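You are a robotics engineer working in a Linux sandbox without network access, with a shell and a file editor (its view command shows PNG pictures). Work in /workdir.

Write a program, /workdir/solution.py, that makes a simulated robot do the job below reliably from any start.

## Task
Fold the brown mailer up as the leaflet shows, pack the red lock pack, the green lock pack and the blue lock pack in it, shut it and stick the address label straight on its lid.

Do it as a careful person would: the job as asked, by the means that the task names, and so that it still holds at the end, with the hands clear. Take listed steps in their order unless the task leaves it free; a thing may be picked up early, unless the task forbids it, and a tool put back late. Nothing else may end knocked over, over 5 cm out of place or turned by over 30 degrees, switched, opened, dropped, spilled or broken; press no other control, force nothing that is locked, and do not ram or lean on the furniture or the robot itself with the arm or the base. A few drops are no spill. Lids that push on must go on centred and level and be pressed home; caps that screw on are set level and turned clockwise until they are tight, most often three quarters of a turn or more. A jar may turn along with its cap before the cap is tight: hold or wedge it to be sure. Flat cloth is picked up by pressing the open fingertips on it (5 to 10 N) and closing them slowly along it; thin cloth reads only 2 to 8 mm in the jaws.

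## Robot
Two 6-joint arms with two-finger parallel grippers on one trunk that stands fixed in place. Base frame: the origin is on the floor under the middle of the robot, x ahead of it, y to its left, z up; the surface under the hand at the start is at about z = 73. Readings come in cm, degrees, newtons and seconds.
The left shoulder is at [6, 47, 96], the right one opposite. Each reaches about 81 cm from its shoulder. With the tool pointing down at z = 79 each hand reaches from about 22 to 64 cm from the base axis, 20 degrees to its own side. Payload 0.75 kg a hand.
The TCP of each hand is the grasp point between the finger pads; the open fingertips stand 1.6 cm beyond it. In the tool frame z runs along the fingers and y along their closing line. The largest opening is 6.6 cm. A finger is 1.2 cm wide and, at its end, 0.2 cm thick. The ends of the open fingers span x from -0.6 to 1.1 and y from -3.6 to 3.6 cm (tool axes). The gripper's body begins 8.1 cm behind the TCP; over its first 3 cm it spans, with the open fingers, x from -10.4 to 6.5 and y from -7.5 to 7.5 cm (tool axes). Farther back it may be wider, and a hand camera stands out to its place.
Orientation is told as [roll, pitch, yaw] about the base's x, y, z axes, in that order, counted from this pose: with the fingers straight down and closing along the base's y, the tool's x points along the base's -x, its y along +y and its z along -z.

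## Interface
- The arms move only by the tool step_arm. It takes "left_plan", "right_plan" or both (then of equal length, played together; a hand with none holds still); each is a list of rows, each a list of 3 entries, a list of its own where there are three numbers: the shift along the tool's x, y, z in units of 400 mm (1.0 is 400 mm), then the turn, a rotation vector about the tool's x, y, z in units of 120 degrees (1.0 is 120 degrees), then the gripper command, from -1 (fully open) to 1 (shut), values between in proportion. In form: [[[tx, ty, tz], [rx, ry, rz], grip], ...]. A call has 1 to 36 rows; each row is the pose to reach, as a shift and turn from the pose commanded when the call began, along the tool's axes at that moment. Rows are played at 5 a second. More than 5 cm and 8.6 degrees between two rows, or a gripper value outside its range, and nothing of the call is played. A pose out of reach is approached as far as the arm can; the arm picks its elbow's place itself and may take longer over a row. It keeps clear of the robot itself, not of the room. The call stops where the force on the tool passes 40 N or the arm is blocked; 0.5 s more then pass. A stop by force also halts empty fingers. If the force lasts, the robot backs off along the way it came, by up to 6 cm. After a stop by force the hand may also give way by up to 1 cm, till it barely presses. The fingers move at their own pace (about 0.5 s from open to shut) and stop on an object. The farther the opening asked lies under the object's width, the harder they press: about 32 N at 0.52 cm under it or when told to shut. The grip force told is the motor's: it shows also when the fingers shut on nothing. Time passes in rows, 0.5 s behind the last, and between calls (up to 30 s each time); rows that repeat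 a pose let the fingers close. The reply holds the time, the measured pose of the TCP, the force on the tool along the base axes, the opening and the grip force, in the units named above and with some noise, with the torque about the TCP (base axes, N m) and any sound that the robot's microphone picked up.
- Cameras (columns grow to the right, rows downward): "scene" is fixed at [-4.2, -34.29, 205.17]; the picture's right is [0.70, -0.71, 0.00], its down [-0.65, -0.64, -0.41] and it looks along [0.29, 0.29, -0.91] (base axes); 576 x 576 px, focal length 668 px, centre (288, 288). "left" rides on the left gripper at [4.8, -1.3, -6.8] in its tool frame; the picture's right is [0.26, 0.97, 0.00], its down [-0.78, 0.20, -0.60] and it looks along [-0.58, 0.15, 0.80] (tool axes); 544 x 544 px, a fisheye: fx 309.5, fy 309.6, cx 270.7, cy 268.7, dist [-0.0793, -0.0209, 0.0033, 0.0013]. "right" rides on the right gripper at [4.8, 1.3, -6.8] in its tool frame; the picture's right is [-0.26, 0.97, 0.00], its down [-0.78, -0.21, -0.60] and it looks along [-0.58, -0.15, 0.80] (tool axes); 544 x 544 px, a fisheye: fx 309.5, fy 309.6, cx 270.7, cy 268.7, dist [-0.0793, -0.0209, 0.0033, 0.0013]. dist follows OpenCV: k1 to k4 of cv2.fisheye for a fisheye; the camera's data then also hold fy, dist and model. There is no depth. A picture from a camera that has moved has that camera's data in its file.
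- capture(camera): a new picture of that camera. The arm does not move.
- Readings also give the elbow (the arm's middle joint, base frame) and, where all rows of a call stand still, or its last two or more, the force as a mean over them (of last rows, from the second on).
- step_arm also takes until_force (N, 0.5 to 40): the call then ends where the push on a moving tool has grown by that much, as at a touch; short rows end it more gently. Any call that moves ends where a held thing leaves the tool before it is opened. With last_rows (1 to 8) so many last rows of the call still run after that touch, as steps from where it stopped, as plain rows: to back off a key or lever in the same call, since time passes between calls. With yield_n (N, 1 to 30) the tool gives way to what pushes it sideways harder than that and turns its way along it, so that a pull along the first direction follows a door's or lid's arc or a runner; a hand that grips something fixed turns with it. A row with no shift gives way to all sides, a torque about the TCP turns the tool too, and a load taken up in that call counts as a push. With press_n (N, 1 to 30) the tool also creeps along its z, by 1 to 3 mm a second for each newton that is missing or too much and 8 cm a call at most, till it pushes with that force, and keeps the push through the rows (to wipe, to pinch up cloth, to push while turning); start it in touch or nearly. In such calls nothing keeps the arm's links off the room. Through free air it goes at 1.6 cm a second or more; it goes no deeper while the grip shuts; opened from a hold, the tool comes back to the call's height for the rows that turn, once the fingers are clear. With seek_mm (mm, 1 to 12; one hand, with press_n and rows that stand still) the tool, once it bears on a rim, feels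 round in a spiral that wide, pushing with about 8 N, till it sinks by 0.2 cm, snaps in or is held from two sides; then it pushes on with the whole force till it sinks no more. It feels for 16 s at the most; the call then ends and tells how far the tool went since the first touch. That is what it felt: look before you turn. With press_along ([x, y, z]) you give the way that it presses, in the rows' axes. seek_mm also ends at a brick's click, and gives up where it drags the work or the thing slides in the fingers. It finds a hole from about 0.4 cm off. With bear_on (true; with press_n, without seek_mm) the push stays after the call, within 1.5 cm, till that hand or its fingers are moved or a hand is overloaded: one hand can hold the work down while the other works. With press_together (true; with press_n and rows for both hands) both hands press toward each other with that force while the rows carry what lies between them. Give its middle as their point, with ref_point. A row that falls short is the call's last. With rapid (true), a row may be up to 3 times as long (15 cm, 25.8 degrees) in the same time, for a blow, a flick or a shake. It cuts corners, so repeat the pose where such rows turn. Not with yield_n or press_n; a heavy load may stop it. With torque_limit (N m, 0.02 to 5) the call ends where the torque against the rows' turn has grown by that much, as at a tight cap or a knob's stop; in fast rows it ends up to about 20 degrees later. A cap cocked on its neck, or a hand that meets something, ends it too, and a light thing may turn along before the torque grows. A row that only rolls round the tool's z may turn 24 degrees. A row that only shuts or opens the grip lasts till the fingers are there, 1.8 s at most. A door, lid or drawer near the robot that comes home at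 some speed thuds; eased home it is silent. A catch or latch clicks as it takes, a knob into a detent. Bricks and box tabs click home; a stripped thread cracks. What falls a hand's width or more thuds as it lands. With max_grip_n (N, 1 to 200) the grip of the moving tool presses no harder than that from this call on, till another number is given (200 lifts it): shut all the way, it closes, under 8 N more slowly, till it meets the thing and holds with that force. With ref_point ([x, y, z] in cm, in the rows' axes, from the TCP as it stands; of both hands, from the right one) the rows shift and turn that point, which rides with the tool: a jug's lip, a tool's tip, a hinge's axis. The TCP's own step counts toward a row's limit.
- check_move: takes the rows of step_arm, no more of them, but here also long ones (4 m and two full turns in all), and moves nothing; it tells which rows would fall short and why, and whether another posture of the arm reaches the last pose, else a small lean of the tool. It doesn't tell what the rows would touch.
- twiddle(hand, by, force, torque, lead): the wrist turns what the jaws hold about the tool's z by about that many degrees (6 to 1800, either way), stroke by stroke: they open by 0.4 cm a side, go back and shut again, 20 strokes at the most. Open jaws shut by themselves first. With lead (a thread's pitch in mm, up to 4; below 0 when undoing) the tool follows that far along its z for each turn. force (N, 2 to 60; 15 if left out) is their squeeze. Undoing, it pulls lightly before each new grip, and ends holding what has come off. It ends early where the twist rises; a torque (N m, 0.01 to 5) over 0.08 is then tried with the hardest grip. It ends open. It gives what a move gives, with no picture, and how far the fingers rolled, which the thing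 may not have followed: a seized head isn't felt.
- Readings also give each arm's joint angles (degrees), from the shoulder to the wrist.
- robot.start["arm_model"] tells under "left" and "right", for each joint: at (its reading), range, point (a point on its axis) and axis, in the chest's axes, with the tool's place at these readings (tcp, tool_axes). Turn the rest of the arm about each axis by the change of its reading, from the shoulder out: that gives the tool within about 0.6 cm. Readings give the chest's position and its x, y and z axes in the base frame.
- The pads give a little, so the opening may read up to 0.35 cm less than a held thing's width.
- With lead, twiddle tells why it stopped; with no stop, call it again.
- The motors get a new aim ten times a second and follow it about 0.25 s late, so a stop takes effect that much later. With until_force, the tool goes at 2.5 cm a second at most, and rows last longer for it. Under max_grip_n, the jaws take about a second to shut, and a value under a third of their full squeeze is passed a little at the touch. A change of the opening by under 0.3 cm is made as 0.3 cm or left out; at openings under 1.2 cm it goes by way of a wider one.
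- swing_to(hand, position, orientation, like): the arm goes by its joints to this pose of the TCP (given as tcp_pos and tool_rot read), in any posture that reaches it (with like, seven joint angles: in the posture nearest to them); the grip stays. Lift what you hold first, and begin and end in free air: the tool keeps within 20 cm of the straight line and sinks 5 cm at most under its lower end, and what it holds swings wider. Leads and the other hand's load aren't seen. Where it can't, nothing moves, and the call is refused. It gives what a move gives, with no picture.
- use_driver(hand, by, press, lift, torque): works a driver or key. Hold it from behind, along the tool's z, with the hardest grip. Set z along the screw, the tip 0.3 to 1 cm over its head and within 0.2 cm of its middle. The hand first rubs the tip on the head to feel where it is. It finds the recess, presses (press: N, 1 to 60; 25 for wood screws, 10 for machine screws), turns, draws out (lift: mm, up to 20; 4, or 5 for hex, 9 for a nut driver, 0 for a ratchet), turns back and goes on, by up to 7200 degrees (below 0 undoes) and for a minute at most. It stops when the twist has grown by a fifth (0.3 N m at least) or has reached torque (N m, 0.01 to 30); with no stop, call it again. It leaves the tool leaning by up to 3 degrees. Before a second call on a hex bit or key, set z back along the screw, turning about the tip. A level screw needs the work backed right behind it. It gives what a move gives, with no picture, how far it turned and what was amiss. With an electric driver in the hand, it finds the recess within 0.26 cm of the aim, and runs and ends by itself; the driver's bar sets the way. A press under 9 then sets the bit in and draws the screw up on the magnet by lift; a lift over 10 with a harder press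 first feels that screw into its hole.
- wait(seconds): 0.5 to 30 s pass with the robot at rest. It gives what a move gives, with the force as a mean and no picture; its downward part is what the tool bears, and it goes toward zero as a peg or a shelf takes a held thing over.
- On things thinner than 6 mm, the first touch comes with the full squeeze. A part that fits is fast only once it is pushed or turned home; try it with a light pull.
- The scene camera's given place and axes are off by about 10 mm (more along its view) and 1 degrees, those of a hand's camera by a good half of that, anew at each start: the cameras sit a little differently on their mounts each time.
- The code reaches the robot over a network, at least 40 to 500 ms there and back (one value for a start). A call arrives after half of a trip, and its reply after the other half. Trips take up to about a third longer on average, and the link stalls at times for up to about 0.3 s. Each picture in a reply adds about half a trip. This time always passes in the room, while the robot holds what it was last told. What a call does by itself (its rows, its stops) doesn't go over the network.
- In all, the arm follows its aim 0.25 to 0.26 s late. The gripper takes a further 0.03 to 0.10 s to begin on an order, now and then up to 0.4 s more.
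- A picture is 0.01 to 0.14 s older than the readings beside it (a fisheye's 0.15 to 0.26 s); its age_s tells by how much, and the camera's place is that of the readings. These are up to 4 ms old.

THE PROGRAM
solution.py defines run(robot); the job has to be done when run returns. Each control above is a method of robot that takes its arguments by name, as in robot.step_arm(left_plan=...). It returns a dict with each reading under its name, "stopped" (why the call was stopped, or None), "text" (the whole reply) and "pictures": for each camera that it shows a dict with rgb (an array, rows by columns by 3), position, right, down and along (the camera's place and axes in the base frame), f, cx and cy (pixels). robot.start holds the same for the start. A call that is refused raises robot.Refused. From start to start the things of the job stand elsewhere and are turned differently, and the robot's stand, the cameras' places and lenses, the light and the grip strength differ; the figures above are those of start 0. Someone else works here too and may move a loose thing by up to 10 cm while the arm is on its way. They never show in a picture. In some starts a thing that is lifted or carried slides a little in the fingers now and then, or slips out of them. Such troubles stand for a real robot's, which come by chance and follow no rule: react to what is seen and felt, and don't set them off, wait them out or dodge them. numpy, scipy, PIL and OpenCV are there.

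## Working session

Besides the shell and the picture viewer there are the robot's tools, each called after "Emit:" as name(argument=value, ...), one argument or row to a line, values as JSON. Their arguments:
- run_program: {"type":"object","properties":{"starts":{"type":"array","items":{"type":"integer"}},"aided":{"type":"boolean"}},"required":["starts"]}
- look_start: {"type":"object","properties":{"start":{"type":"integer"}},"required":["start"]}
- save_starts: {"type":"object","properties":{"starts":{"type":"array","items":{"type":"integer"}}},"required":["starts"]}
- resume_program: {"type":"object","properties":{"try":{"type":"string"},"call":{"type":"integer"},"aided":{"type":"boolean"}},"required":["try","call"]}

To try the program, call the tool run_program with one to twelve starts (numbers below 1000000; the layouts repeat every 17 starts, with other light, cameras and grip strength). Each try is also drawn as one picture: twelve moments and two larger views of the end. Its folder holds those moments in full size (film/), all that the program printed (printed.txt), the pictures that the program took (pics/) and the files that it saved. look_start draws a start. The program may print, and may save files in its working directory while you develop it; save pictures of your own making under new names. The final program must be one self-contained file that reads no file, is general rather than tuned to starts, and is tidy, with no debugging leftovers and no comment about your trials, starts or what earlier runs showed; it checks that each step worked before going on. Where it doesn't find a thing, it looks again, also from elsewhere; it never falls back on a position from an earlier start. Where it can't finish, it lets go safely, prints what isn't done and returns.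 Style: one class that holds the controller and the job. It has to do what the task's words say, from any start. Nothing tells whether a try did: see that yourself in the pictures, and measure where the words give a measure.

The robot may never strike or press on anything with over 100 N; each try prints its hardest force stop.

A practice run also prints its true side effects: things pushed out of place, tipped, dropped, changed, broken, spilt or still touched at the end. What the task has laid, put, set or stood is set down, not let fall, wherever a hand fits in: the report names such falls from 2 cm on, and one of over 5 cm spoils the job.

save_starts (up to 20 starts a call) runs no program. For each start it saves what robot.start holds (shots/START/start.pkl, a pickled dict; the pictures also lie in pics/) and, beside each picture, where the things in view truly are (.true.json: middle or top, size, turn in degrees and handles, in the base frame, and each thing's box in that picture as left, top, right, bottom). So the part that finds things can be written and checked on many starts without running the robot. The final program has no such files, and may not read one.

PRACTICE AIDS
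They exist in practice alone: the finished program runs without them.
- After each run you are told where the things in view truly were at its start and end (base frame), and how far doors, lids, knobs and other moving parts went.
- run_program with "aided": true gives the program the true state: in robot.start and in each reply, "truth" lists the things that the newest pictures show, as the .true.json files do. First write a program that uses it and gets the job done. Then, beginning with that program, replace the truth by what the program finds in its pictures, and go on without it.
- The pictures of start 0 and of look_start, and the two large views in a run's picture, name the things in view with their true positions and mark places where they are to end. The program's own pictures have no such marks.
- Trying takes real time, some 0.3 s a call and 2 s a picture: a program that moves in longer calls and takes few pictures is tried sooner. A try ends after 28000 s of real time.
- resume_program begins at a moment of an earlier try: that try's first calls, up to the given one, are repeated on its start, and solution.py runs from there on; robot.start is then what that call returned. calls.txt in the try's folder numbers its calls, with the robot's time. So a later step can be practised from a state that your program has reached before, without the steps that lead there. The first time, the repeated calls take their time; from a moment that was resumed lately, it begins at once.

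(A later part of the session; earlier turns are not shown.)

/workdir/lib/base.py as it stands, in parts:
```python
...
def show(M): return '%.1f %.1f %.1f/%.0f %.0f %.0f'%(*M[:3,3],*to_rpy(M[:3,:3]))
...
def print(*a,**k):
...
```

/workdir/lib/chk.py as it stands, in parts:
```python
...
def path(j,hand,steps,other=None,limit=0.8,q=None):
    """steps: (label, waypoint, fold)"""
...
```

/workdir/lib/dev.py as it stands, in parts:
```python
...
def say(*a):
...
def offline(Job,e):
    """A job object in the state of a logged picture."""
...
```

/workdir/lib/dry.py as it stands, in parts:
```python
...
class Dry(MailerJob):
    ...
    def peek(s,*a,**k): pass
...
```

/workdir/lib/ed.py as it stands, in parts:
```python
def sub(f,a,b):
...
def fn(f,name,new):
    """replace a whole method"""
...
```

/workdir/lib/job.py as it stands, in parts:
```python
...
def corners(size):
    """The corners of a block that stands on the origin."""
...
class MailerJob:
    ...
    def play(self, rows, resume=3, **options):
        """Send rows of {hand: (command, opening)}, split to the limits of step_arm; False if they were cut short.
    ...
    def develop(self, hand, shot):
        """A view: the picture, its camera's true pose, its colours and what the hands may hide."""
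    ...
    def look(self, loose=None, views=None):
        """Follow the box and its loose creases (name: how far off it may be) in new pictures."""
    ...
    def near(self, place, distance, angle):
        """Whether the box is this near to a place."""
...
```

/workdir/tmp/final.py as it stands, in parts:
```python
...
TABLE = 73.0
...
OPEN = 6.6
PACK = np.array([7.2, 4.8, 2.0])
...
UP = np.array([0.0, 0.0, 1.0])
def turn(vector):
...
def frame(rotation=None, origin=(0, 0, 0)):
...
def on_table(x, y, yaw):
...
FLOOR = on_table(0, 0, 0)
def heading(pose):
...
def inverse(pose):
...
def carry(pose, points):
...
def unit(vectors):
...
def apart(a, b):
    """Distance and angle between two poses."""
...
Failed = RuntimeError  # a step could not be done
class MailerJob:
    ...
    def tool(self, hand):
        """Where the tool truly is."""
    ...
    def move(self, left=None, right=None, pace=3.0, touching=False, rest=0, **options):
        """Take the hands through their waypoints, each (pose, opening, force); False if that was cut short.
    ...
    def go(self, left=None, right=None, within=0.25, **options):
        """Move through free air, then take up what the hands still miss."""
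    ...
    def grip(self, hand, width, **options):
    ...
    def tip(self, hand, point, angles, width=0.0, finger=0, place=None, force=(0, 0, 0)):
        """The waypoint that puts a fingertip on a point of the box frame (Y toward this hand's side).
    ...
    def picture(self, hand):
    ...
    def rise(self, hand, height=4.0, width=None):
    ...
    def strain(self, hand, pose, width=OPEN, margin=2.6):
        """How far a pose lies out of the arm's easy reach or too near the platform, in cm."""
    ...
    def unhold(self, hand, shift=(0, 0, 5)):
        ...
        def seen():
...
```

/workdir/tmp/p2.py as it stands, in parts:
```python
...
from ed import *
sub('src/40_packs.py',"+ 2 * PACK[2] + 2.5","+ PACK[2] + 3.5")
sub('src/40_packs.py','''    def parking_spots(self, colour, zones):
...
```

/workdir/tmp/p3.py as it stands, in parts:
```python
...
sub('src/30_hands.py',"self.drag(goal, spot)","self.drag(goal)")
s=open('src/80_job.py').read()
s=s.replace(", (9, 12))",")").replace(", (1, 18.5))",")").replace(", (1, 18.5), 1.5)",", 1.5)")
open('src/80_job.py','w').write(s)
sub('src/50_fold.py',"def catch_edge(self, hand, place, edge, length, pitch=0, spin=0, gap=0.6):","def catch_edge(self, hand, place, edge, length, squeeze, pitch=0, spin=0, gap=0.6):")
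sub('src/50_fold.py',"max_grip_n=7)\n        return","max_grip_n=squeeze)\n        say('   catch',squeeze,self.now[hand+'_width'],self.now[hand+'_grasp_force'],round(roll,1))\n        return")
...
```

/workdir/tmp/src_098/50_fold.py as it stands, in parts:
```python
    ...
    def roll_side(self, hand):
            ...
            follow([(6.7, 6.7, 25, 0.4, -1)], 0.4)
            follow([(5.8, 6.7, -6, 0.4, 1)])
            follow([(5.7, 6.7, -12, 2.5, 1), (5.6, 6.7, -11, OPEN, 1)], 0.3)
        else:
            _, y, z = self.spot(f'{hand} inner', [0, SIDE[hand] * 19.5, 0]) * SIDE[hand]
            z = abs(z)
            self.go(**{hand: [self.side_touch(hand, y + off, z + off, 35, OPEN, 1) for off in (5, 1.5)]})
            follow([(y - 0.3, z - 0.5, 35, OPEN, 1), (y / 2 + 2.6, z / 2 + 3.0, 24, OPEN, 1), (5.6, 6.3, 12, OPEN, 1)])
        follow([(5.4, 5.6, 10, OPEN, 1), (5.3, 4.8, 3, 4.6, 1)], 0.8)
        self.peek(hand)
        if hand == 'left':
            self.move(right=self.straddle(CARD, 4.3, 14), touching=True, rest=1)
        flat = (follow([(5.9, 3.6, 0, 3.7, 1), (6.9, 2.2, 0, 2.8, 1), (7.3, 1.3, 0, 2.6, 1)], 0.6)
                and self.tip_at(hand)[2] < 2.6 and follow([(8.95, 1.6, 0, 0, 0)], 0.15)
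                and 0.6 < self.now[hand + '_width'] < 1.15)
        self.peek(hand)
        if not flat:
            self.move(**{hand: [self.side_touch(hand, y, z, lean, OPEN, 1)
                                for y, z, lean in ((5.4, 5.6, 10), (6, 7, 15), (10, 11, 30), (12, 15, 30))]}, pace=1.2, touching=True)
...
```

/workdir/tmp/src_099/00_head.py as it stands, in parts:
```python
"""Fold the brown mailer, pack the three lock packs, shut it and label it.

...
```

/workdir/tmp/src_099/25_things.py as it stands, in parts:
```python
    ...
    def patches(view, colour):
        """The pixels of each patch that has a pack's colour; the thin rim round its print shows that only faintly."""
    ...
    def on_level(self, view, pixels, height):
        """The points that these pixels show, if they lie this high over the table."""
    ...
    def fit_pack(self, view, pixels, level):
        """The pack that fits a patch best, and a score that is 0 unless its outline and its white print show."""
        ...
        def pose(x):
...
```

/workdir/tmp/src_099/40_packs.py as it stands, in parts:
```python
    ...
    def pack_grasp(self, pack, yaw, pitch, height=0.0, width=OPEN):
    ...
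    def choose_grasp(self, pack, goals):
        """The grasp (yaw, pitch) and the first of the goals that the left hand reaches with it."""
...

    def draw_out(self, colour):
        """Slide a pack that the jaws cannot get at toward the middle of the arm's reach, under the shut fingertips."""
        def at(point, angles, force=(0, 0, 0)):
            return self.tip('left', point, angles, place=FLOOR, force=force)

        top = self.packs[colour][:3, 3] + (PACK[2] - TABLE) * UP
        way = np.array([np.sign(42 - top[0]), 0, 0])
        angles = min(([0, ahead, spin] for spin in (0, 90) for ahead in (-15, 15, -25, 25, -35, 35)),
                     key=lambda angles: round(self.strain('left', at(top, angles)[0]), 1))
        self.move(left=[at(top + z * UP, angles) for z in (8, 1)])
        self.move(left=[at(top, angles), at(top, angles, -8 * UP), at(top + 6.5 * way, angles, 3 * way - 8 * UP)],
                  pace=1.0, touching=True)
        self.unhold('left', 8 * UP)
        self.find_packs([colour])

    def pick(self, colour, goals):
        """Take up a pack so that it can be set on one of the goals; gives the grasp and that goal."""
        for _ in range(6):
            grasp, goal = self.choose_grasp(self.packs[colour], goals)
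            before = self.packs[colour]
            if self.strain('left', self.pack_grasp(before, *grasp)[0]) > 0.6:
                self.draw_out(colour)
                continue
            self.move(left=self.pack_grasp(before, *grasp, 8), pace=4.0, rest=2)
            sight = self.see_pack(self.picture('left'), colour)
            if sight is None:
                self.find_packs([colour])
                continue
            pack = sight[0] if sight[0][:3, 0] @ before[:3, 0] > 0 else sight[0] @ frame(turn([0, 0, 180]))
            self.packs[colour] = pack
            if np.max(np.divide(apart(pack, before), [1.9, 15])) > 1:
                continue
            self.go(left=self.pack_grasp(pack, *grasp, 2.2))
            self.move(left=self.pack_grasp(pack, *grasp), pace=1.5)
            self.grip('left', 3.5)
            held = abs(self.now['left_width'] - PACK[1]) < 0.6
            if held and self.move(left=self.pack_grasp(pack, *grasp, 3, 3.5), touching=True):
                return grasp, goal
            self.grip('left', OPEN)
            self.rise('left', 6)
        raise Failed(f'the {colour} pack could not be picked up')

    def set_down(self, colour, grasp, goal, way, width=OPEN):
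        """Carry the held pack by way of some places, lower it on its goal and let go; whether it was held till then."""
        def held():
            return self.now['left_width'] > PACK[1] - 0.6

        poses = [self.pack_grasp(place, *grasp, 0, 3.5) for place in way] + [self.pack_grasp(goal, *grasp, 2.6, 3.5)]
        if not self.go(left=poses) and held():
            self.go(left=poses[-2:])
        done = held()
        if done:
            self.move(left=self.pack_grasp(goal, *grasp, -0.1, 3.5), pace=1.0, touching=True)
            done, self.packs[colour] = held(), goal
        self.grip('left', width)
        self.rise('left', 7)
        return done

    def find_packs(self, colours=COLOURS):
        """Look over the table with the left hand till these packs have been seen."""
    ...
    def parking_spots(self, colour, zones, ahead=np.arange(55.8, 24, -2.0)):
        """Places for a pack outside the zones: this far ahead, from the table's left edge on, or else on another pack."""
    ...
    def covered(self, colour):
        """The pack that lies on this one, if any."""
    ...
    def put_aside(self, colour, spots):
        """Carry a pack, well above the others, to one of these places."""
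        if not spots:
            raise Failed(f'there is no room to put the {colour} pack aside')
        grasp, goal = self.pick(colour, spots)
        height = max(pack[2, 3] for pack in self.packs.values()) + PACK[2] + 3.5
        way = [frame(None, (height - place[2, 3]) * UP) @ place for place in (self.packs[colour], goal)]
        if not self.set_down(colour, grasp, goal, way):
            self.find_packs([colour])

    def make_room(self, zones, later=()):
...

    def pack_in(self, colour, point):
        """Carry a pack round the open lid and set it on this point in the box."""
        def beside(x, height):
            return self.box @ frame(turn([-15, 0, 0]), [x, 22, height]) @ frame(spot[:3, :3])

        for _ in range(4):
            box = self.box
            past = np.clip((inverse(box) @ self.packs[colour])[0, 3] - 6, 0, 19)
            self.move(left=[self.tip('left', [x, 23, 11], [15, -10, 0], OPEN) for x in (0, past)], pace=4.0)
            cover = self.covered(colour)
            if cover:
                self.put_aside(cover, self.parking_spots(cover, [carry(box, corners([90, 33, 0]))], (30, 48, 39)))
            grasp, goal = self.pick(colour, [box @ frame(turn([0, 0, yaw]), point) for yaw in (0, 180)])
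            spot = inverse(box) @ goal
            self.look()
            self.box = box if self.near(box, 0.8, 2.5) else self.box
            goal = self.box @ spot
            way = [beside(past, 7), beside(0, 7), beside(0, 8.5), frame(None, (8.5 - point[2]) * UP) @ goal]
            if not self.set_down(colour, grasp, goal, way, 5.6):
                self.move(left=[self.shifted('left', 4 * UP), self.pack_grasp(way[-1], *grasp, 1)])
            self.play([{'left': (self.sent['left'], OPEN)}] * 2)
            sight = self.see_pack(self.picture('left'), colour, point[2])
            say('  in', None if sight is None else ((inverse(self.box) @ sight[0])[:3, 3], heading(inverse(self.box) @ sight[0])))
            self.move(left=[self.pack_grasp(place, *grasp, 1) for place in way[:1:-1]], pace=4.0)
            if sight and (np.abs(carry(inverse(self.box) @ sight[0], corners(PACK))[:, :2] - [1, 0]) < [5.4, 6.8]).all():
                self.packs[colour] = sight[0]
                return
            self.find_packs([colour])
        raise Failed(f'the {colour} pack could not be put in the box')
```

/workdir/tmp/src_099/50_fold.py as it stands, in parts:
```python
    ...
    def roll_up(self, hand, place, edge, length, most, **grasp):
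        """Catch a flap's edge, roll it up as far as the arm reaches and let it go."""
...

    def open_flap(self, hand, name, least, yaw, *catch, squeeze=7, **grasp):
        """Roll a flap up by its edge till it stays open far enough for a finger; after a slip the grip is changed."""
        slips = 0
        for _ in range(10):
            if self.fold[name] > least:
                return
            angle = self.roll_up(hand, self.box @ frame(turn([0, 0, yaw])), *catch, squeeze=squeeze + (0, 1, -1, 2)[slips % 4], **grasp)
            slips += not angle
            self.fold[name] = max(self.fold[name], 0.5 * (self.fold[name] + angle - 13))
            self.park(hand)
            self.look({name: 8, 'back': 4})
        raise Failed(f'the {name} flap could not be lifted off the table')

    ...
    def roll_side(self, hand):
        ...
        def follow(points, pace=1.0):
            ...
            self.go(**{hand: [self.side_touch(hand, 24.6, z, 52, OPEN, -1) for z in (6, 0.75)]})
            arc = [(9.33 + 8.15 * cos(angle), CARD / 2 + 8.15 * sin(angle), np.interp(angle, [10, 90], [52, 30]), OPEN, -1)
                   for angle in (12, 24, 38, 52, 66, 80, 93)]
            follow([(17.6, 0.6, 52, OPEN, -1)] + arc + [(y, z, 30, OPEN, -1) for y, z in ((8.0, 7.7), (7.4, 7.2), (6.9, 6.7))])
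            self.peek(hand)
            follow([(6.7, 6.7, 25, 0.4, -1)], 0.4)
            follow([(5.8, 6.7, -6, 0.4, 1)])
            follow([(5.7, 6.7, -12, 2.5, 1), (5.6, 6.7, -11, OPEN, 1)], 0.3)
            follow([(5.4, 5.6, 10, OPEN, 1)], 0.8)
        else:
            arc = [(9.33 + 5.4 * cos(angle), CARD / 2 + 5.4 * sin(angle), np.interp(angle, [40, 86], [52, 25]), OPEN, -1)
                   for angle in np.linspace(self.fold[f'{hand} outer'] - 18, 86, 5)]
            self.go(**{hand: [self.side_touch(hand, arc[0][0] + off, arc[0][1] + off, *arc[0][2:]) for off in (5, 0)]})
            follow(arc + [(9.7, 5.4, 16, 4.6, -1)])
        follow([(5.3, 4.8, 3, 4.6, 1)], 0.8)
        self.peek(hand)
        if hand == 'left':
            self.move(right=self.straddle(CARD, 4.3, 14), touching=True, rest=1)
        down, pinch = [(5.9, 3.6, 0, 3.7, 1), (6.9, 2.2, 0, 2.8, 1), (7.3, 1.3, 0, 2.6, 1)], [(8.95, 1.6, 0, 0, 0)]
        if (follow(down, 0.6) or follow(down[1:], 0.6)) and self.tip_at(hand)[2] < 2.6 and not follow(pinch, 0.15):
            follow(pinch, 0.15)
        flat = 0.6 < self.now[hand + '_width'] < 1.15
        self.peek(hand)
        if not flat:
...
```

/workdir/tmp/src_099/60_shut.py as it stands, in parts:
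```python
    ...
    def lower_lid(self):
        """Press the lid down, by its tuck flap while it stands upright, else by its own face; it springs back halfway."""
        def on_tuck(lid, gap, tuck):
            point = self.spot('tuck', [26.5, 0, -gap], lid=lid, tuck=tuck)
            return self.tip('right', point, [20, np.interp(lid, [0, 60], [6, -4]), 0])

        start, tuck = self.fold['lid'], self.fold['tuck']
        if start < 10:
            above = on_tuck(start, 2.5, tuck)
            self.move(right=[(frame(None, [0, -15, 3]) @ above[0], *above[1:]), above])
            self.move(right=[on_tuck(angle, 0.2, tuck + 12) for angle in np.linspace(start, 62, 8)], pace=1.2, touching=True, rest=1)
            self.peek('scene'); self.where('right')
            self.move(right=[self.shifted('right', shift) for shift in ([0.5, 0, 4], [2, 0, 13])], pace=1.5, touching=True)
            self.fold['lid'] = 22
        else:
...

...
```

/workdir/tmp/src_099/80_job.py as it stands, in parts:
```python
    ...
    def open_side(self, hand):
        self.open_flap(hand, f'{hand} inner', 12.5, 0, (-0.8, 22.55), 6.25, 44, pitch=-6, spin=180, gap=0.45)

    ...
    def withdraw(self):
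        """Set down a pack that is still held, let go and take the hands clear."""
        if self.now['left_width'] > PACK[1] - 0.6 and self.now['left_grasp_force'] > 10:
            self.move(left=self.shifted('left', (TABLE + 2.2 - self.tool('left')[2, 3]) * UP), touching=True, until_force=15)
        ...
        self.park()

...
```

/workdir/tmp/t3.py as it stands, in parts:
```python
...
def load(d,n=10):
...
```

View /workdir/tmp/a.png

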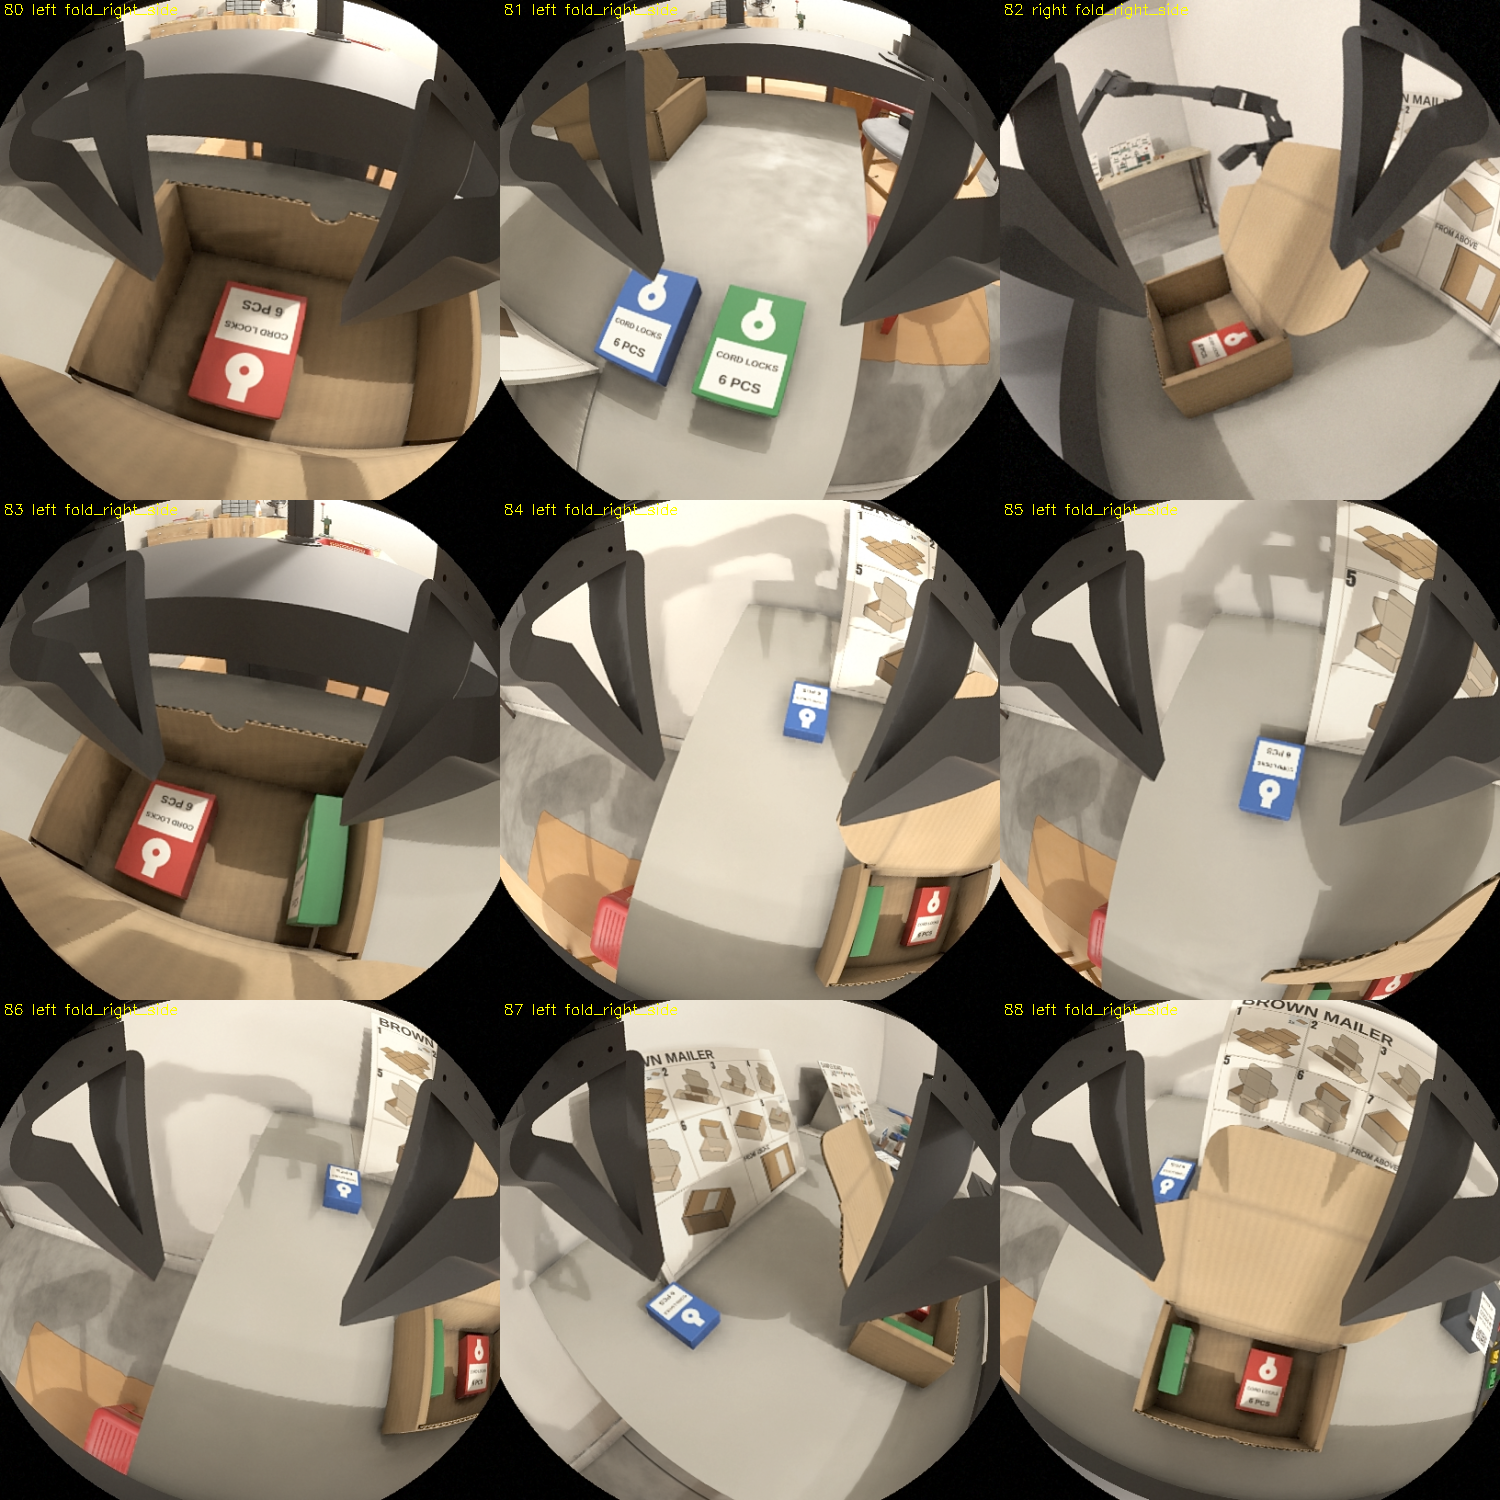

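```bash
cd /workdir; python3 - <<'E'
import glob,re
n=0;tot=0
for d in sorted(glob.glob('runs/0[6-9]*')):
    try: L=open(d+'/out.txt').read().split('\n')
    except: continue
    stage='start'
    tot+=sum(l.startswith('  in ') for l in L)
    for l in L:
        if l.startswith('=='): stage=l.split()[1]
        if ('left the tool' in l or 'thud' in l or 'slid' in l) and stage in('survey','fold_right_side','start'): print(d[5:],stage,l[:150])
print(tot)
E
cat src/25_things.py | sed -n 1,85p
```

```text
095_start7 survey    !34 [47.1] heard: thud
098_start34 survey    slid blue True [0.21 0.28 0.  ]
098_start34 survey    slid red True [0.05 0.08 0.  ]
098_start34 survey    slid green True [0.19 0.09 0.  ]
098_start35 survey    slid blue True [ 0.03 -0.41  0.  ]
098_start35 survey    slid green True [-0.24 -0.32  0.  ]
098_start35 survey    slid red True [ 0.15 -0.45  0.  ]
098_start37 survey    slid blue True [ 0.09 -0.34  0.  ]
098_start37 survey    slid green True [-0.14 -0.11  0.  ]
098_start37 survey    slid red True [ 0.06 -0.22  0.  ]
098_start40 survey    slid green True [-0.2   0.04  0.  ]
098_start40 survey    slid blue True [0.18 0.1  0.  ]
098_start40 survey    slid red True [0.26 0.16 0.  ]
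098_start43 survey    slid blue False [0. 0. 0.]
098_start43 survey    slid green False [0. 0. 0.]
098_start43 survey    slid red False [0. 0. 0.]
098_start43 survey    slid red False [0. 0. 0.]
098_start43 fold_right_side    slid red False [0. 0. 0.]
098_start43 fold_right_side    slid green True [-3.66  1.21  0.  ]
098_start44 survey    slid red False [0. 0. 0.]
098_start44 survey    slid green False [0. 0. 0.]
098_start45 survey    slid red False [0. 0. 0.]
098_start45 survey    slid green False [0. 0. 0.]
098_start47 survey    slid green False [0. 0. 0.]
098_start47 survey    slid red False [0. 0. 0.]
098_start47 survey    slid blue False [0. 0. 0.]
098_start49 survey    slid blue False [0. 0. 0.]
098_start49 survey    slid green False [0. 0. 0.]
098_start49 survey    slid red False [0. 0. 0.]
098_start49 survey    slid red False [0. 0. 0.]
098_start49 fold_right_side    slid red False [0. 0. 0.]
098_start49 fold_right_side    slid green False [0. 0. 0.]
098_start49 fold_right_side    slid blue False [0. 0. 0.]
098_start53 survey    slid green False [0. 0. 0.]
098_start53 survey    slid blue False [0. 0. 0.]
098_start53 survey    slid red True [-0.23  0.1   0.  ]
098_start56 survey    slid blue False [0. 0. 0.]
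098_start56 survey    slid red False [0. 0. 0.]
098_start56 survey    slid green True [0.14 0.02 0.  ]
099_start67 fold_right_side    !327 [861.5] stopped in row 18 (left hand): the held thing left the tool; the commanded pose is now the measured one
61

    # ------------------------------------------------------------------ packs and label in pictures

    @staticmethod
    def patches(view, colour):
        """The pixels of each patch that has a pack's colour; the thin rim round its print shows that only faintly."""
        warm, red = view['warm'], view['red']
        strength = np.minimum(*{'red': (red / 0.7, warm / 0.7), 'green': (-red / 0.4, (warm - red) / 0.1),
                                'blue': (-warm / 0.55, (red - warm) / 0.25)}[colour])
        strength = strength * (view['hidden'] < 0.5) * (view['light'] > 2.6)
        strong, faint = strength > 1, (strength > 0.4) & (view['light'] > 4.0)
        faint &= ~binary_dilation(strong, iterations=3)
        count, parts = cv2.connectedComponents(binary_dilation(strong | faint, iterations=3).astype(np.uint8))
        return [np.argwhere((parts == part) & (strong | faint))[:, ::-1]
                for part in np.flatnonzero(np.bincount(parts[strong], minlength=count) > 60)]

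    def on_level(self, view, pixels, height):
        """The points that these pixels show, if they lie this high over the table."""
        eye, rays = view['pose'][:3, 3], self.rays(view, pixels)
        return eye + rays * ((TABLE + height - eye[2]) / np.minimum(rays[..., 2:], -1e-3))

    def see_pack(self, view, colour, level=None):
        """A pack's pose from its outline and how well that is seen, or None; it may lie on another pack."""
        others, sights = [pack for name, pack in self.packs.items() if name != colour], []
        for pixels in self.patches(view, colour):
            x, y, _ = self.on_level(view, pixels, PACK[2]).mean(0)
            tops = [pack[2, 3] + PACK[2] - TABLE for pack in others if np.hypot(*pack[:2, 3] - [x, y]) < 8]
            if 14 < x < 72 and -28 < y < 44:
                for height in [0.0, *tops] if level is None else [level]:
                    pose, score = self.fit_pack(view, pixels, height)
                    gaps = [pack[:3, 3] - pose[:3, 3] for pack in others]
                    clash = any(abs(gap[2]) < 1 and np.hypot(*gap[:2]) < 4.2 for gap in gaps)
                    borne = height < 1 or any(gap[2] < -1 and np.hypot(*gap[:2]) < 3.5 for gap in gaps)
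                    sights.append((pose, score * (1 if borne and not clash else 0.5)))
        return max((sight for sight in sights if sight[1] > 0), key=lambda sight: sight[1], default=None)

    def fit_pack(self, view, pixels, level):
        """The pack that fits a patch best, and a score that is 0 unless its outline and its white print show."""
        def filled(points):
            hull = cv2.convexHull(np.round(points * 8).astype(np.int32))
            return cv2.fillConvexPoly(np.zeros(view['hidden'].shape, np.uint8), hull, 1, shift=3)

        def pose(x):
            return frame(turn([0, 0, x[2]]), [x[0], x[1], TABLE + level])

        def outline(x):
            return self.project(view, carry(pose(x), corners(PACK)))

        seen, clear = filled(pixels), view['hidden'] < 0.5
        rim = np.argwhere(seen > cv2.erode(seen, np.ones((3, 3), np.uint8)))[::2, ::-1]
        free = self.sample(cv2.dilate(view['hidden'], np.ones((7, 7), np.uint8)), rim) < 0.5
        middle = self.on_level(view, rim, level + 1.5).mean(0)

        def misses(x):
            miss = outside(outline(x), rim)
            return np.r_[np.where(free, miss, np.maximum(miss, 0)), 0.3 * (x[:2] - middle[:2])]

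        x = min((least_squares(misses, [*middle[:2], yaw], loss='soft_l1', x_scale=[1, 1, 15], max_nfev=20)
                 for yaw in (0, 60, 120)), key=lambda fit: fit.cost).x
        model, top = filled(outline(x)), filled(outline(x)[1::2]) & clear
        overlap = (seen & model)[clear].sum() / max(1, (seen | model)[clear].sum())
        shown = model[clear].sum() / max(1, model.sum())
        white = np.hypot(view['warm'] + 0.1, view['red'] + 0.04) < 0.3
        white &= view['light'] > np.median(self.sample(view['light'], pixels)) + 0.3
        printed = (white & top).sum() > 0.12 * top.sum()
        return pose(x), (overlap > 0.78 and shown > 0.6 and printed) * (overlap * shown) ** 3 * np.sqrt(seen.sum())

    def see_packs(self, views, colours=COLOURS):
        """Note the best sighting of each pack in these views; gives the colours that were seen."""
        seen = []
        for colour in colours:
            sights = [sight for sight in (self.see_pack(view, colour) for view in views) if sight]
            if sights:
                self.packs[colour] = max(sights, key=lambda sight: sight[1])[0]
                seen.append(colour)
        return seen

    def spot_label(self, view):
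        """Roughly where a view shows the white label on the dark top of its feeder, or None."""
        xs, ys = np.arange(10, 70, 0.25), np.arange(-62, -12, 0.25)
        grid = np.stack(np.meshgrid(xs, ys, TABLE + FEEDER[2], indexing='ij'), -1)[:, :, 0]
        pixels = self.project(view, grid)
        light = np.where(self.sample(view['hidden'], pixels, 1) > 0.5, np.nan, self.sample(view['light'], pixels))
        light = light.astype(np.float32)
        sides = [[(x, s * 2.6, x, s * 4.2) for x in np.linspace(-1, 4, 6)] for s in (1, -1)]
```

```bash
cd /workdir; cat lib/ed.py; cat exp/common.py; cat final.py; cat > tmp/ed2.py <<'E'
import sys; sys.path.insert(0,'lib')
from ed import *
F='src/50_fold.py'
sub(F,'''    def open_flap(self, hand, name, least, yaw, *catch, squeeze=7, **grasp):
        """Roll a flap up by its edge till it stays open far enough for a finger; after a slip the grip is changed."""
''','''    def open_flap(self, hand, name, least, yaw, edge, length, most, squeeze=7, **grasp):
        """Roll a flap up by its edge till it stays open far enough for a finger; after a slip the grip is changed."""
''')
sub(F,'''            angle = self.roll_up(hand, self.box @ frame(turn([0, 0, yaw])), *catch, squeeze=squeeze + (0, 1, -1, 2)[slips % 4], **grasp)
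''','''            angle = self.roll_up(hand, self.box @ frame(turn([0, 0, yaw])), edge, length, round(most - 0.7 * max(0, self.fold[name])),
                                 squeeze=squeeze + (0, 1, -1, 2)[slips % 4], **grasp)
''')
sub(F,'''            follow([(5.4, 5.6, 10, OPEN, 1)], 0.8)
        else:
''','''            follow([(5.4, 5.6, 10, OPEN, 1), (5.3, 4.8, 3, 4.6, 1)], 0.8)
        else:  # it has sprung back: a push close to the top of the wall bends the first of the two creases further
''')
sub(F,'''            follow(arc + [(9.7, 5.4, 16, 4.6, -1)])
        follow([(5.3, 4.8, 3, 4.6, 1)], 0.8)
''','''            follow(arc + [(9.5, 5.6, 35, 2.2, -1)])
            self.peek(hand)
            follow([(9.5, 4.9, 22, 2.0, -1), (9.5, 4.3, 12, 2.0, -1)], 0.2)
''')
F='src/80_job.py'
sub(F,"f'{hand} inner', 12.5,","f'{hand} inner', 11.5,")
F='src/60_shut.py'
sub(F,'''        if start < 10:
''','''        if start < 18:
''')
sub(F,'''            self.move(right=[on_tuck(angle, 0.2, tuck + 12) for angle in np.linspace(start, 62, 8)], pace=1.2, touching=True, rest=1)
''','''            self.move(right=[on_tuck(angle, 0.2, bent) for angle, bent in np.linspace([start, tuck + 26], [62, tuck + 16], 8)],
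                      pace=1.2, touching=True, rest=1)
''')
F='src/25_things.py'
sub(F,'''                    pose, score = self.fit_pack(view, pixels, height)
''','''                    pose, score = self.fit_pack(view, pixels, height, self.expected(colour, [x, y]))
''')
sub(F,'''    def see_pack(self, view, colour, level=None):
''','''    def expected(self, colour, point):
        """Whether a point is near where this pack was last known to be."""
        return colour in self.packs and np.hypot(*self.packs[colour][:2, 3] - point[:2]) < 9

    def glimpse(self, view, colour):
        """Roughly where a pack is that shows near its last place, however it lies, or None."""
        spreads = [self.on_level(view, pixels, 3.0) for pixels in sorted(self.patches(view, colour), key=len) if len(pixels) > 300]
        middles = [(points.min(0) + points.max(0)) / 2 for points in spreads]
        middles = [middle for middle in middles if self.expected(colour, middle)]
        return on_table(*middles[-1][:2], heading(self.packs[colour])) if middles else None

    def see_pack(self, view, colour, level=None):
''')
sub(F,'''    def fit_pack(self, view, pixels, level):
        """The pack that fits a patch best, and a score that is 0 unless its outline and its white print show."""
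''','''    def fit_pack(self, view, pixels, level, expected):
        """The pack that fits a patch best, and a score that is 0 unless its outline shows and, if it is not expected, its print."""
''')
sub(F,'''        printed = (white & top).sum() > 0.12 * top.sum()
        return pose(x), (overlap > 0.78 and shown > 0.6 and printed) * (overlap * shown) ** 3 * np.sqrt(seen.sum())
''','''        likely = 1.0 if (white & top).sum() > 0.12 * top.sum() else 0.5 * expected
        return pose(x), (overlap > 0.78 and shown > 0.6) * likely * (overlap * shown) ** 3 * np.sqrt(seen.sum())
''')
F='src/40_packs.py'
fn(F,'draw_out','''    def in_box(self, place):
        """Whether a place is between the walls of the folded box."""
        return self.fold['right outer'] > 80 and (np.abs((inverse(self.box) @ place)[:2, 3]) < [5.9, 9.3]).all()

    def rake(self, colour, way, angles, flat=True):
        """Slide a pack under the shut fingertips. One that is not flat is felt for, and comes to lie flat."""
        def at(point, force=(0, 0, 0)):
            return self.tip('left', point, angles, place=FLOOR, force=force)

        top = self.packs[colour][:3, 3] + (PACK[2] - TABLE) * UP
        self.go(left=[at(top + z * UP) for z in (9, 1 if flat else 6)])
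        self.move(left=at(top - 0.5 * (not flat) * UP), pace=0.5, touching=True, **({} if flat else {'until_force': 8}))
        if not flat:
            top[2] = carry(self.tool('left'), [0.25, 0, 1.6])[2] - TABLE
        say('   rake',colour,top,way,flat)
        self.move(left=[at(top, -8 * UP), at(top + way, 3 * unit(way) - 8 * UP)], pace=1.0, touching=True)
        self.unhold('left', (11 - top[2]) * UP)
        self.packs[colour] = frame(None, way) @ self.packs[colour]

    def draw_out(self, colour):
        """Slide a pack that the jaws cannot get at toward the middle of the arm's reach."""
        top = self.packs[colour][:3, 3] + (PACK[2] - TABLE) * UP
        angles = min(([0, ahead, spin] for spin in (0, 90) for ahead in (-15, 15, -25, 25, -35, 35)),
                     key=lambda angles: round(self.strain('left', self.tip('left', top, angles, place=FLOOR)[0]), 1))
        self.rake(colour, 6.5 * np.array([np.sign(42 - top[0]), 0, 0]), angles)
        self.find_packs([colour])

    def set_right(self, colour, grasp, goal, flat):
        """Rake a fallen pack toward its goal if it is in the box, else away from the nearest other one."""
        pack = self.packs[colour]
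        nearest = min((place for name, place in self.packs.items() if name != colour), key=lambda place: apart(place, pack)[0])
        way = (goal - pack if self.in_box(pack) else pack - nearest)[:3, 3] * [1, 1, 0]
        yaw = (heading(pack) + grasp[0]) % 360
        self.rake(colour, way if flat else 3.5 * unit(way), [0, grasp[1], -yaw], flat)
''')
fn(F,'pick','''    def pick(self, colour, goals):
        """Take up a pack so that it can be set on one of the goals; gives the grasp and that goal."""
        for attempt in range(12):
            before = self.packs[colour]
            grasp, goal = self.choose_grasp(before, goals)
            if not self.in_box(before) and self.strain('left', self.pack_grasp(before, *grasp)[0]) > 0.6:
                self.draw_out(colour)
                continue
            self.move(left=self.pack_grasp(before, *grasp, 8), pace=4.0, rest=2)
            view = self.picture('left')
            sight = self.see_pack(view, colour)
            pack = sight[0] if sight else self.glimpse(view, colour)
            say('   pick',colour,sight and round(sight[1]),None if pack is None else (pack[:3,3],round(heading(pack))),grasp)
            if pack is None:
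                self.find_packs([colour])
                continue
            pack = self.packs[colour] = pack if pack[:3, 0] @ before[:3, 0] > 0 else pack @ frame(turn([0, 0, 180]))
            if np.max(np.divide(apart(pack, before), [1.9, 15])) > 1:
                continue
            inside = self.in_box(pack)
            if not sight or inside and attempt < 8 and np.hypot(*(goal - pack)[:2, 3]) > 1.5:
                self.set_right(colour, grasp, goal, bool(sight))
                continue
            width = 5.7 if inside else OPEN
            self.go(left=self.pack_grasp(pack, *grasp, 2.2, width))
            self.move(left=self.pack_grasp(pack, *grasp, 0, width), pace=1.5)
            self.grip('left', 3.5)
            if self.holds_pack() and self.move(left=self.pack_grasp(pack, *grasp, 3, 3.5), touching=True):
                return grasp, goal
            self.grip('left', width)
            self.rise('left', 7)
        raise Failed(f'the {colour} pack could not be picked up')

    def holds_pack(self):
        return abs(self.now['left_width'] - PACK[1]) < 0.6
''')
fn(F,'set_down','''    def set_down(self, colour, grasp, goal, way, width=OPEN):
        """Carry the held pack by way of some places, lower it on its goal and let go; whether it was held till then."""
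        for place in way:
            if self.holds_pack():
                self.move(left=self.pack_grasp(place, *grasp, 0, 3.5), resume=0)
        if self.holds_pack():
            self.go(left=self.pack_grasp(goal, *grasp, 2.6, 3.5), resume=0)
        if self.holds_pack():
            self.move(left=self.pack_grasp(goal, *grasp, -0.1, 3.5), pace=1.0, touching=True, resume=0)
        done = self.holds_pack()
        below = self.tool('left') @ inverse(self.pack_grasp(frame(), *grasp)[0])
        self.packs[colour] = goal if done else on_table(*below[:2, 3], heading(below))
        self.grip('left', width)
        self.rise('left', 7 if done else max(1, TABLE + 11 - below[2, 3]))
        return done
''')
sub(F,'''        if not self.set_down(colour, grasp, goal, way):
            self.find_packs([colour])
''','''        return self.set_down(colour, grasp, goal, way)
''')
E
grep -n "put_aside" src/*.py; grep -n "fit_pack" src/*.py
```

```text
def sub(f,a,b):
    f='/workdir/src/'+f.split('/')[-1]; s=open(f).read(); assert s.count(a)==1,(f,s.count(a),a); open(f,'w').write(s.replace(a,b))
def fn(f,name,new):
    """replace a whole method"""
    import re
    f='/workdir/src/'+f.split('/')[-1]; s=open(f).read()
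    m=re.search(r'(    @staticmethod\n)?    def '+name+r'\(.*?(?=\n    def |\n    @|\n    # ---|\Z)',s,re.S); assert m,name
    open(f,'w').write(s[:m.start()]+(new.strip('\n')+'\n' if new else '')+s[m.end()+(0 if new else 1):])
def true_line(j):
    l=j.truth['address label']; lab=on_table(*l['centre'][:2],l['yaw']+90)
    return max(-9,carry(lab,corners([12,12,7])+[3.9,0,0])[:,1].max()+24)
def lab(j):
    j.peek('right','left'); l=j.truth['address label']; b=j.truth.get('lid') or {}
    say('   label',l['centre'],l['yaw'],l['tilt'],l['foot_top_z'],j.now['right_width'],'lid',b.get('centre'),b.get('now'))
"""Build the finished program from src/ without the practice lines."""
import glob,re,sys
out=[]
for line in ''.join(open(f).read() for f in sorted(glob.glob('/workdir/src/[0-8]*.py'))).split('\n'):
    if re.match(r'\s*(say\(|self\.peek\(|self\.where\(|lab\()',line): continue
    out.append(line)
text='\n'.join(out).rstrip('\n')+'\n\n\ndef run(robot):\n    MailerJob(robot).run()\n'
assert not re.search(r'\b(say|peek|where|lab)\(',text.replace('np.where(','')), re.findall(r'.*\b(?:say|peek|lab)\(.*',text)
compile(text,'solution.py','exec')
open(sys.argv[1] if len(sys.argv)>1 else '/workdir/solution.py','w').write(text)
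src/40_packs.py:120:    def put_aside(self, colour, spots):
src/40_packs.py:154:            self.put_aside(colour, spots[colour] or self.parking_spots(colour, zones))
src/40_packs.py:173:                self.put_aside(cover, self.parking_spots(cover, [carry(box, corners([90, 33, 0]))], (30, 48, 39)))
src/25_things.py:30:                    pose, score = self.fit_pack(view, pixels, height)
src/25_things.py:37:    def fit_pack(self, view, pixels, level):
```

```bash
cd /workdir; python3 tmp/ed2.py && cat > tmp/ed3.py <<'E'
import sys; sys.path.insert(0,'lib')
from ed import *
F='src/40_packs.py'
fn(F,'rake','''    def rake(self, colour, way, hand, flat=True):
        """Slide a pack under the shut fingertips of a hand that is turned like this. One that is not flat is felt for."""
        def at(point, force=(0, 0, 0)):
            return frame(hand[:3, :3], point - hand[:3, :3] @ [0.25, 0, 1.6]), 0.0, np.array(force, float)

        top = self.packs[colour][:3, 3] + PACK[2] * UP
        self.go(left=[at(top + z * UP) for z in (9, 1 if flat else 6)])
        if not flat:
            self.move(left=at(top - 0.5 * UP), pace=0.5, touching=True, until_force=8)
            top[2] = carry(self.tool('left'), [0.25, 0, 1.6])[2]
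        say('   rake',colour,top,way,flat)
        self.move(left=[at(top), at(top, -8 * UP), at(top + way, 3 * unit(way) - 8 * UP)], pace=1.0, touching=True)
        self.unhold('left', (TABLE + 11 - top[2]) * UP)
        self.packs[colour] = frame(None, way) @ self.packs[colour]
''')
fn(F,'draw_out','''    def draw_out(self, colour):
        """Slide a pack that the jaws cannot get at toward the middle of the arm's reach."""
        top = self.packs[colour][:3, 3] + (PACK[2] - TABLE) * UP
        hands = [self.tip('left', top, [0, ahead, spin], place=FLOOR)[0] for spin in (0, 90) for ahead in (-15, 15, -25, 25, -35, 35)]
        self.rake(colour, 6.5 * np.array([np.sign(42 - top[0]), 0, 0]), min(hands, key=lambda hand: round(self.strain('left', hand), 1)))
        self.find_packs([colour])
''')
fn(F,'set_right','''    def set_right(self, colour, grasp, goal, flat):
        """Rake a fallen pack flat and free: toward its goal if it is in the box, else away from the nearest other one."""
        pack = self.packs[colour]
        nearest = min((place for name, place in self.packs.items() if name != colour), key=lambda place: apart(place, pack)[0])
        way = (goal - pack if self.in_box(pack) else pack - nearest)[:3, 3] * [1, 1, 0]
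        self.rake(colour, way if flat else 3.5 * unit(way), self.pack_grasp(pack, *grasp)[0], flat)
''')
fn(F,'set_down','''    def set_down(self, colour, grasp, goal, way, width=OPEN):
        """Carry the held pack by way of some places, lower it on its goal and let go; whether it was held till then."""
        def go_to(place, height, within):
            for _ in range(2):
                if not self.holds_pack() or self.go(left=self.pack_grasp(place, *grasp, height, 3.5), within=within, resume=0):
                    return

        for place in way:
            go_to(place, 0, 1.5)
        go_to(goal, 2.6, 0.25)
        if self.holds_pack():
            self.move(left=self.pack_grasp(goal, *grasp, -0.1, 3.5), pace=1.0, touching=True, resume=0)
        done = self.holds_pack()
        last = self.tool('left') @ inverse(self.pack_grasp(frame(), *grasp)[0])
        self.packs[colour] = goal if done else on_table(*last[:2, 3], heading(last))
        self.grip('left', width)
        self.rise('left', 7 if done else max(1, TABLE + 11 - last[2, 3]))
        return done
''')
fn(F,'put_aside','''    def put_aside(self, colour, spots):
        """Carry a pack, well above the others, to one of these places."""
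        for _ in range(3 if spots else 0):
            grasp, goal = self.pick(colour, spots)
            height = max(pack[2, 3] for pack in self.packs.values()) + PACK[2] + 3.5
            way = [frame(None, (height - place[2, 3]) * UP) @ place for place in (self.packs[colour], goal)]
            if self.set_down(colour, grasp, goal, way):
                return
        raise Failed(f'the {colour} pack could not be put aside')
''')
fn(F,'pack_in','''    def pack_in(self, colour, point):
        """Carry a pack round the open lid and set it on this point in the box; one that falls is taken up again."""
        def beside(x, height):
            return self.box @ frame(turn([-15, 0, 0]), [x, 22, height]) @ frame(spot[:3, :3])

        def over(place, height):
            return frame(None, (TABLE + height - place[2, 3]) * UP) @ place

        for _ in range(5):
            box = self.box
            past = np.clip((inverse(box) @ self.packs[colour])[0, 3] - 6, 0, 19)
            self.move(left=[self.tip('left', [x, 23, 11], [15, -10, 0], OPEN) for x in (0, past)], pace=4.0)
            cover = self.covered(colour)
            if cover and not self.in_box(self.packs[cover]):
                self.put_aside(cover, self.parking_spots(cover, [carry(box, corners([90, 33, 0]))], (30, 48, 39)))
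            grasp, goal = self.pick(colour, [box @ frame(turn([0, 0, yaw]), point) for yaw in (0, 180)])
            spot = inverse(box) @ goal
            self.look()
            self.box = box if self.near(box, 0.8, 2.5) else self.box
            goal = self.box @ spot
            way = [beside(past, 7), beside(0, 7), beside(0, 8.5), over(goal, 8.5)]
            if not self.set_down(colour, grasp, goal, [over(goal, 4.5)] if self.in_box(self.packs[colour]) else way, 5.6):
                continue
            self.play([{'left': (self.sent['left'], OPEN)}] * 2)
            sight = self.see_pack(self.picture('left'), colour, point[2])
            say('  in', None if sight is None else ((inverse(self.box) @ sight[0])[:3, 3], heading(inverse(self.box) @ sight[0])))
            self.move(left=[self.pack_grasp(place, *grasp, 1) for place in way[:1:-1]], pace=4.0)
            if sight and (np.abs(carry(inverse(self.box) @ sight[0], corners(PACK))[:, :2] - [1, 0]) < [5.4, 6.8]).all():
                self.packs[colour] = sight[0]
                return
        raise Failed(f'the {colour} pack could not be put in the box')
''')
sub('src/80_job.py',"if self.now['left_width'] > PACK[1] - 0.6 and self.now['left_grasp_force'] > 10:","if self.holds_pack() and self.now['left_grasp_force'] > 10:")
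E
python3 tmp/ed3.py; ./mk.sh; cat > tmp/e30.py <<'E'
import sys; sys.path.insert(0,'/workdir/lib')
import dev, view, job
from job import *
job.say=print
L=view.log('99_67')
for i in (80,81,83,84,88):
    e=L[i]; j=dev.offline(MailerJob,e); v=j.develop(e['cam'],e['pic'])
    if i>=83: j.packs['green']=j.box@frame(None,[0.7,5,0])
    for c in ('red','green'):
        s=j.see_pack(v,c); g=j.glimpse(v,c)
        print(i,c,s and ((inverse(j.box)@s[0])[:3,3].round(1),round(heading(s[0])),round(s[1])), None if g is None else (inverse(j.box)@g)[:3,3].round(1),[(t['centre']) for t in e['truth'] if c in t['name']],j.box[:2,3])
E
python3 tmp/e30.py
```

```text
80 red (array([ 0.9, -2.6,  0. ]), 1, 89) [ 1.2 -2.6  0. ] [[33.4, -1.3, 74.3]] [32.28  1.09]
80 green None None [[56.0, 25.0, 74.0]] [32.28  1.09]
81 red None None [[33.4, -1.3, 74.3]] [32.28  1.09]
81 green (array([23.6, 23.7,  0. ]), 180, 102) [24.  23.7  0. ] [[56.0, 25.0, 74.0]] [32.28  1.09]
83 red (array([ 0.9, -2.6,  0. ]), 1, 79) [ 1.1 -1.9  0. ] [[33.4, -1.1, 74.3]] [32.28  1.09]
83 green None [0.  7.7 0. ] [[33.2, 8.6, 75.7]] [32.28  1.09]
84 red (array([ 0.8, -2.9,  0. ]), -180, 41) [ 0.9 -1.4  0. ] [[33.4, -1.1, 74.3]] [32.28  1.09]
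84 green None [0.4 6.2 0. ] [[33.2, 8.6, 75.7]] [32.28  1.09]
88 red (array([ 0.9, -2.4,  0. ]), -1, 47) [ 0.8 -2.1  0. ] [[33.4, -1.1, 74.3]] [32.28  1.09]
88 green None [0.6 7.7 0. ] [[33.2, 8.6, 75.7]] [32.28  1.09]
```

```bash
cd /workdir; python3 - <<'E'
import sys; sys.path.insert(0,'lib')
from ed import *
sub('src/40_packs.py',"if cover and not self.in_box(self.packs[cover]):","if cover:")
import json,glob,pickle
for s in range(17):
    f=glob.glob(f'shots/{s}/pics/*scene*.true.json')
    T=json.load(open(f[0])); T=T if isinstance(T,list) else T.get('things',T)
    print(s,[(t['name'][:5],t['centre'][:2]) for t in T if t['name'] in('brown mailer','address label') or 'pack' in t['name']])
E
ls shots; python3 - <<'E'
import pickle
for r in ('099_start35','099_start67'):
    L=pickle.load(open(f'/workdir/runs/{r}/log.pkl','rb')); print(r,[(t['name'][:5],t['centre'][:2]) for t in L[0]['truth'] if t['name'] in('brown mailer','address label') or 'pack' in t['name']])
E
```

```text
0 [('brown', [25.6, -6.6]), ('red l', [24.1, 25.1]), ('green', [34.4, 27.2]), ('blue ', [49.9, 16.1]), ('addre', [45.3, -35.6])]
1 [('brown', [25.8, 3.1]), ('red l', [43.1, 15.8]), ('green', [31.3, 27.7]), ('blue ', [52.3, 27.6]), ('addre', [26.6, -35.8])]
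2 [('brown', [23.6, -4.7]), ('red l', [39.2, 19.4]), ('green', [52.0, 22.0]), ('blue ', [35.9, 28.6]), ('addre', [46.4, -33.5])]
3 [('brown', [27.2, -11.1]), ('red l', [32.1, 10.9]), ('green', [29.3, 20.9]), ('blue ', [56.6, 13.8]), ('addre', [27.4, -43.7])]
4 [('brown', [28.7, -3.6]), ('red l', [26.3, 26.7]), ('green', [37.5, 25.1]), ('blue ', [45.9, 14.7]), ('addre', [49.5, -35.0])]
5 [('brown', [25.8, 4.2]), ('red l', [28.0, 29.5]), ('green', [39.0, 31.0]), ('blue ', [47.7, 21.5]), ('addre', [33.9, -33.8])]
6 [('brown', [27.4, -3.2]), ('red l', [33.2, 27.2]), ('green', [59.7, 28.5]), ('blue ', [52.0, 14.5]), ('addre', [33.4, -31.8])]
7 [('brown', [30.5, -5.2]), ('red l', [28.2, 18.0]), ('green', [46.4, 23.3]), ('blue ', [50.7, 10.7]), ('addre', [43.7, -37.4])]
8 [('brown', [29.6, -7.0]), ('red l', [31.5, 23.4]), ('green', [64.4, 24.0]), ('blue ', [48.1, 14.5]), ('addre', [43.5, -35.4])]
9 [('brown', [30.3, 0.9]), ('red l', [32.4, 25.9]), ('green', [50.2, 15.8]), ('blue ', [57.0, 16.5]), ('addre', [33.4, -36.6])]
10 [('brown', [30.3, -12.0]), ('red l', [28.2, 17.7]), ('green', [41.7, 15.7]), ('blue ', [63.7, 17.7]), ('addre', [40.3, -37.2])]
11 [('brown', [26.7, 9.0]), ('red l', [53.2, 19.1]), ('green', [26.2, 32.0]), ('blue ', [58.5, 31.7]), ('addre', [35.4, -33.2])]
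12 [('brown', [31.1, -2.3]), ('red l', [29.9, 26.5]), ('green', [40.9, 25.3]), ('blue ', [52.4, 18.4]), ('addre', [33.6, -37.1])]
13 [('brown', [23.9, -6.0]), ('red l', [21.3, 22.8]), ('green', [31.2, 22.1]), ('blue ', [40.6, 22.2]), ('addre', [49.8, -33.9])]
14 [('brown', [25.6, -6.1]), ('red l', [46.1, 10.2]), ('green', [41.0, 20.6]), ('blue ', [57.6, 19.9]), ('addre', [30.1, -41.3])]
15 [('brown', [31.3, -6.9]), ('red l', [26.6, 17.4]), ('green', [45.6, 18.6]), ('blue ', [56.3, 17.9]), ('addre', [40.1, -35.3])]
16 [('brown', [30.2, -8.4]), ('red l', [26.3, 25.1]), ('green', [51.6, 20.4]), ('blue ', [37.6, 21.4]), ('addre', [44.9, -34.2])]
0
1
10
11
12
13
14
15
16
2
3
4
5
6
7
8
9
099_start35 [('brown', [25.8, 3.1]), ('red l', [43.1, 15.8]), ('green', [31.3, 27.7]), ('blue ', [52.3, 27.7]), ('addre', [26.6, -35.8])]
099_start67 [('brown', [30.2, -8.4]), ('red l', [26.3, 25.1]), ('green', [51.6, 20.4]), ('blue ', [37.6, 21.4]), ('addre', [44.9, -34.2])]
```

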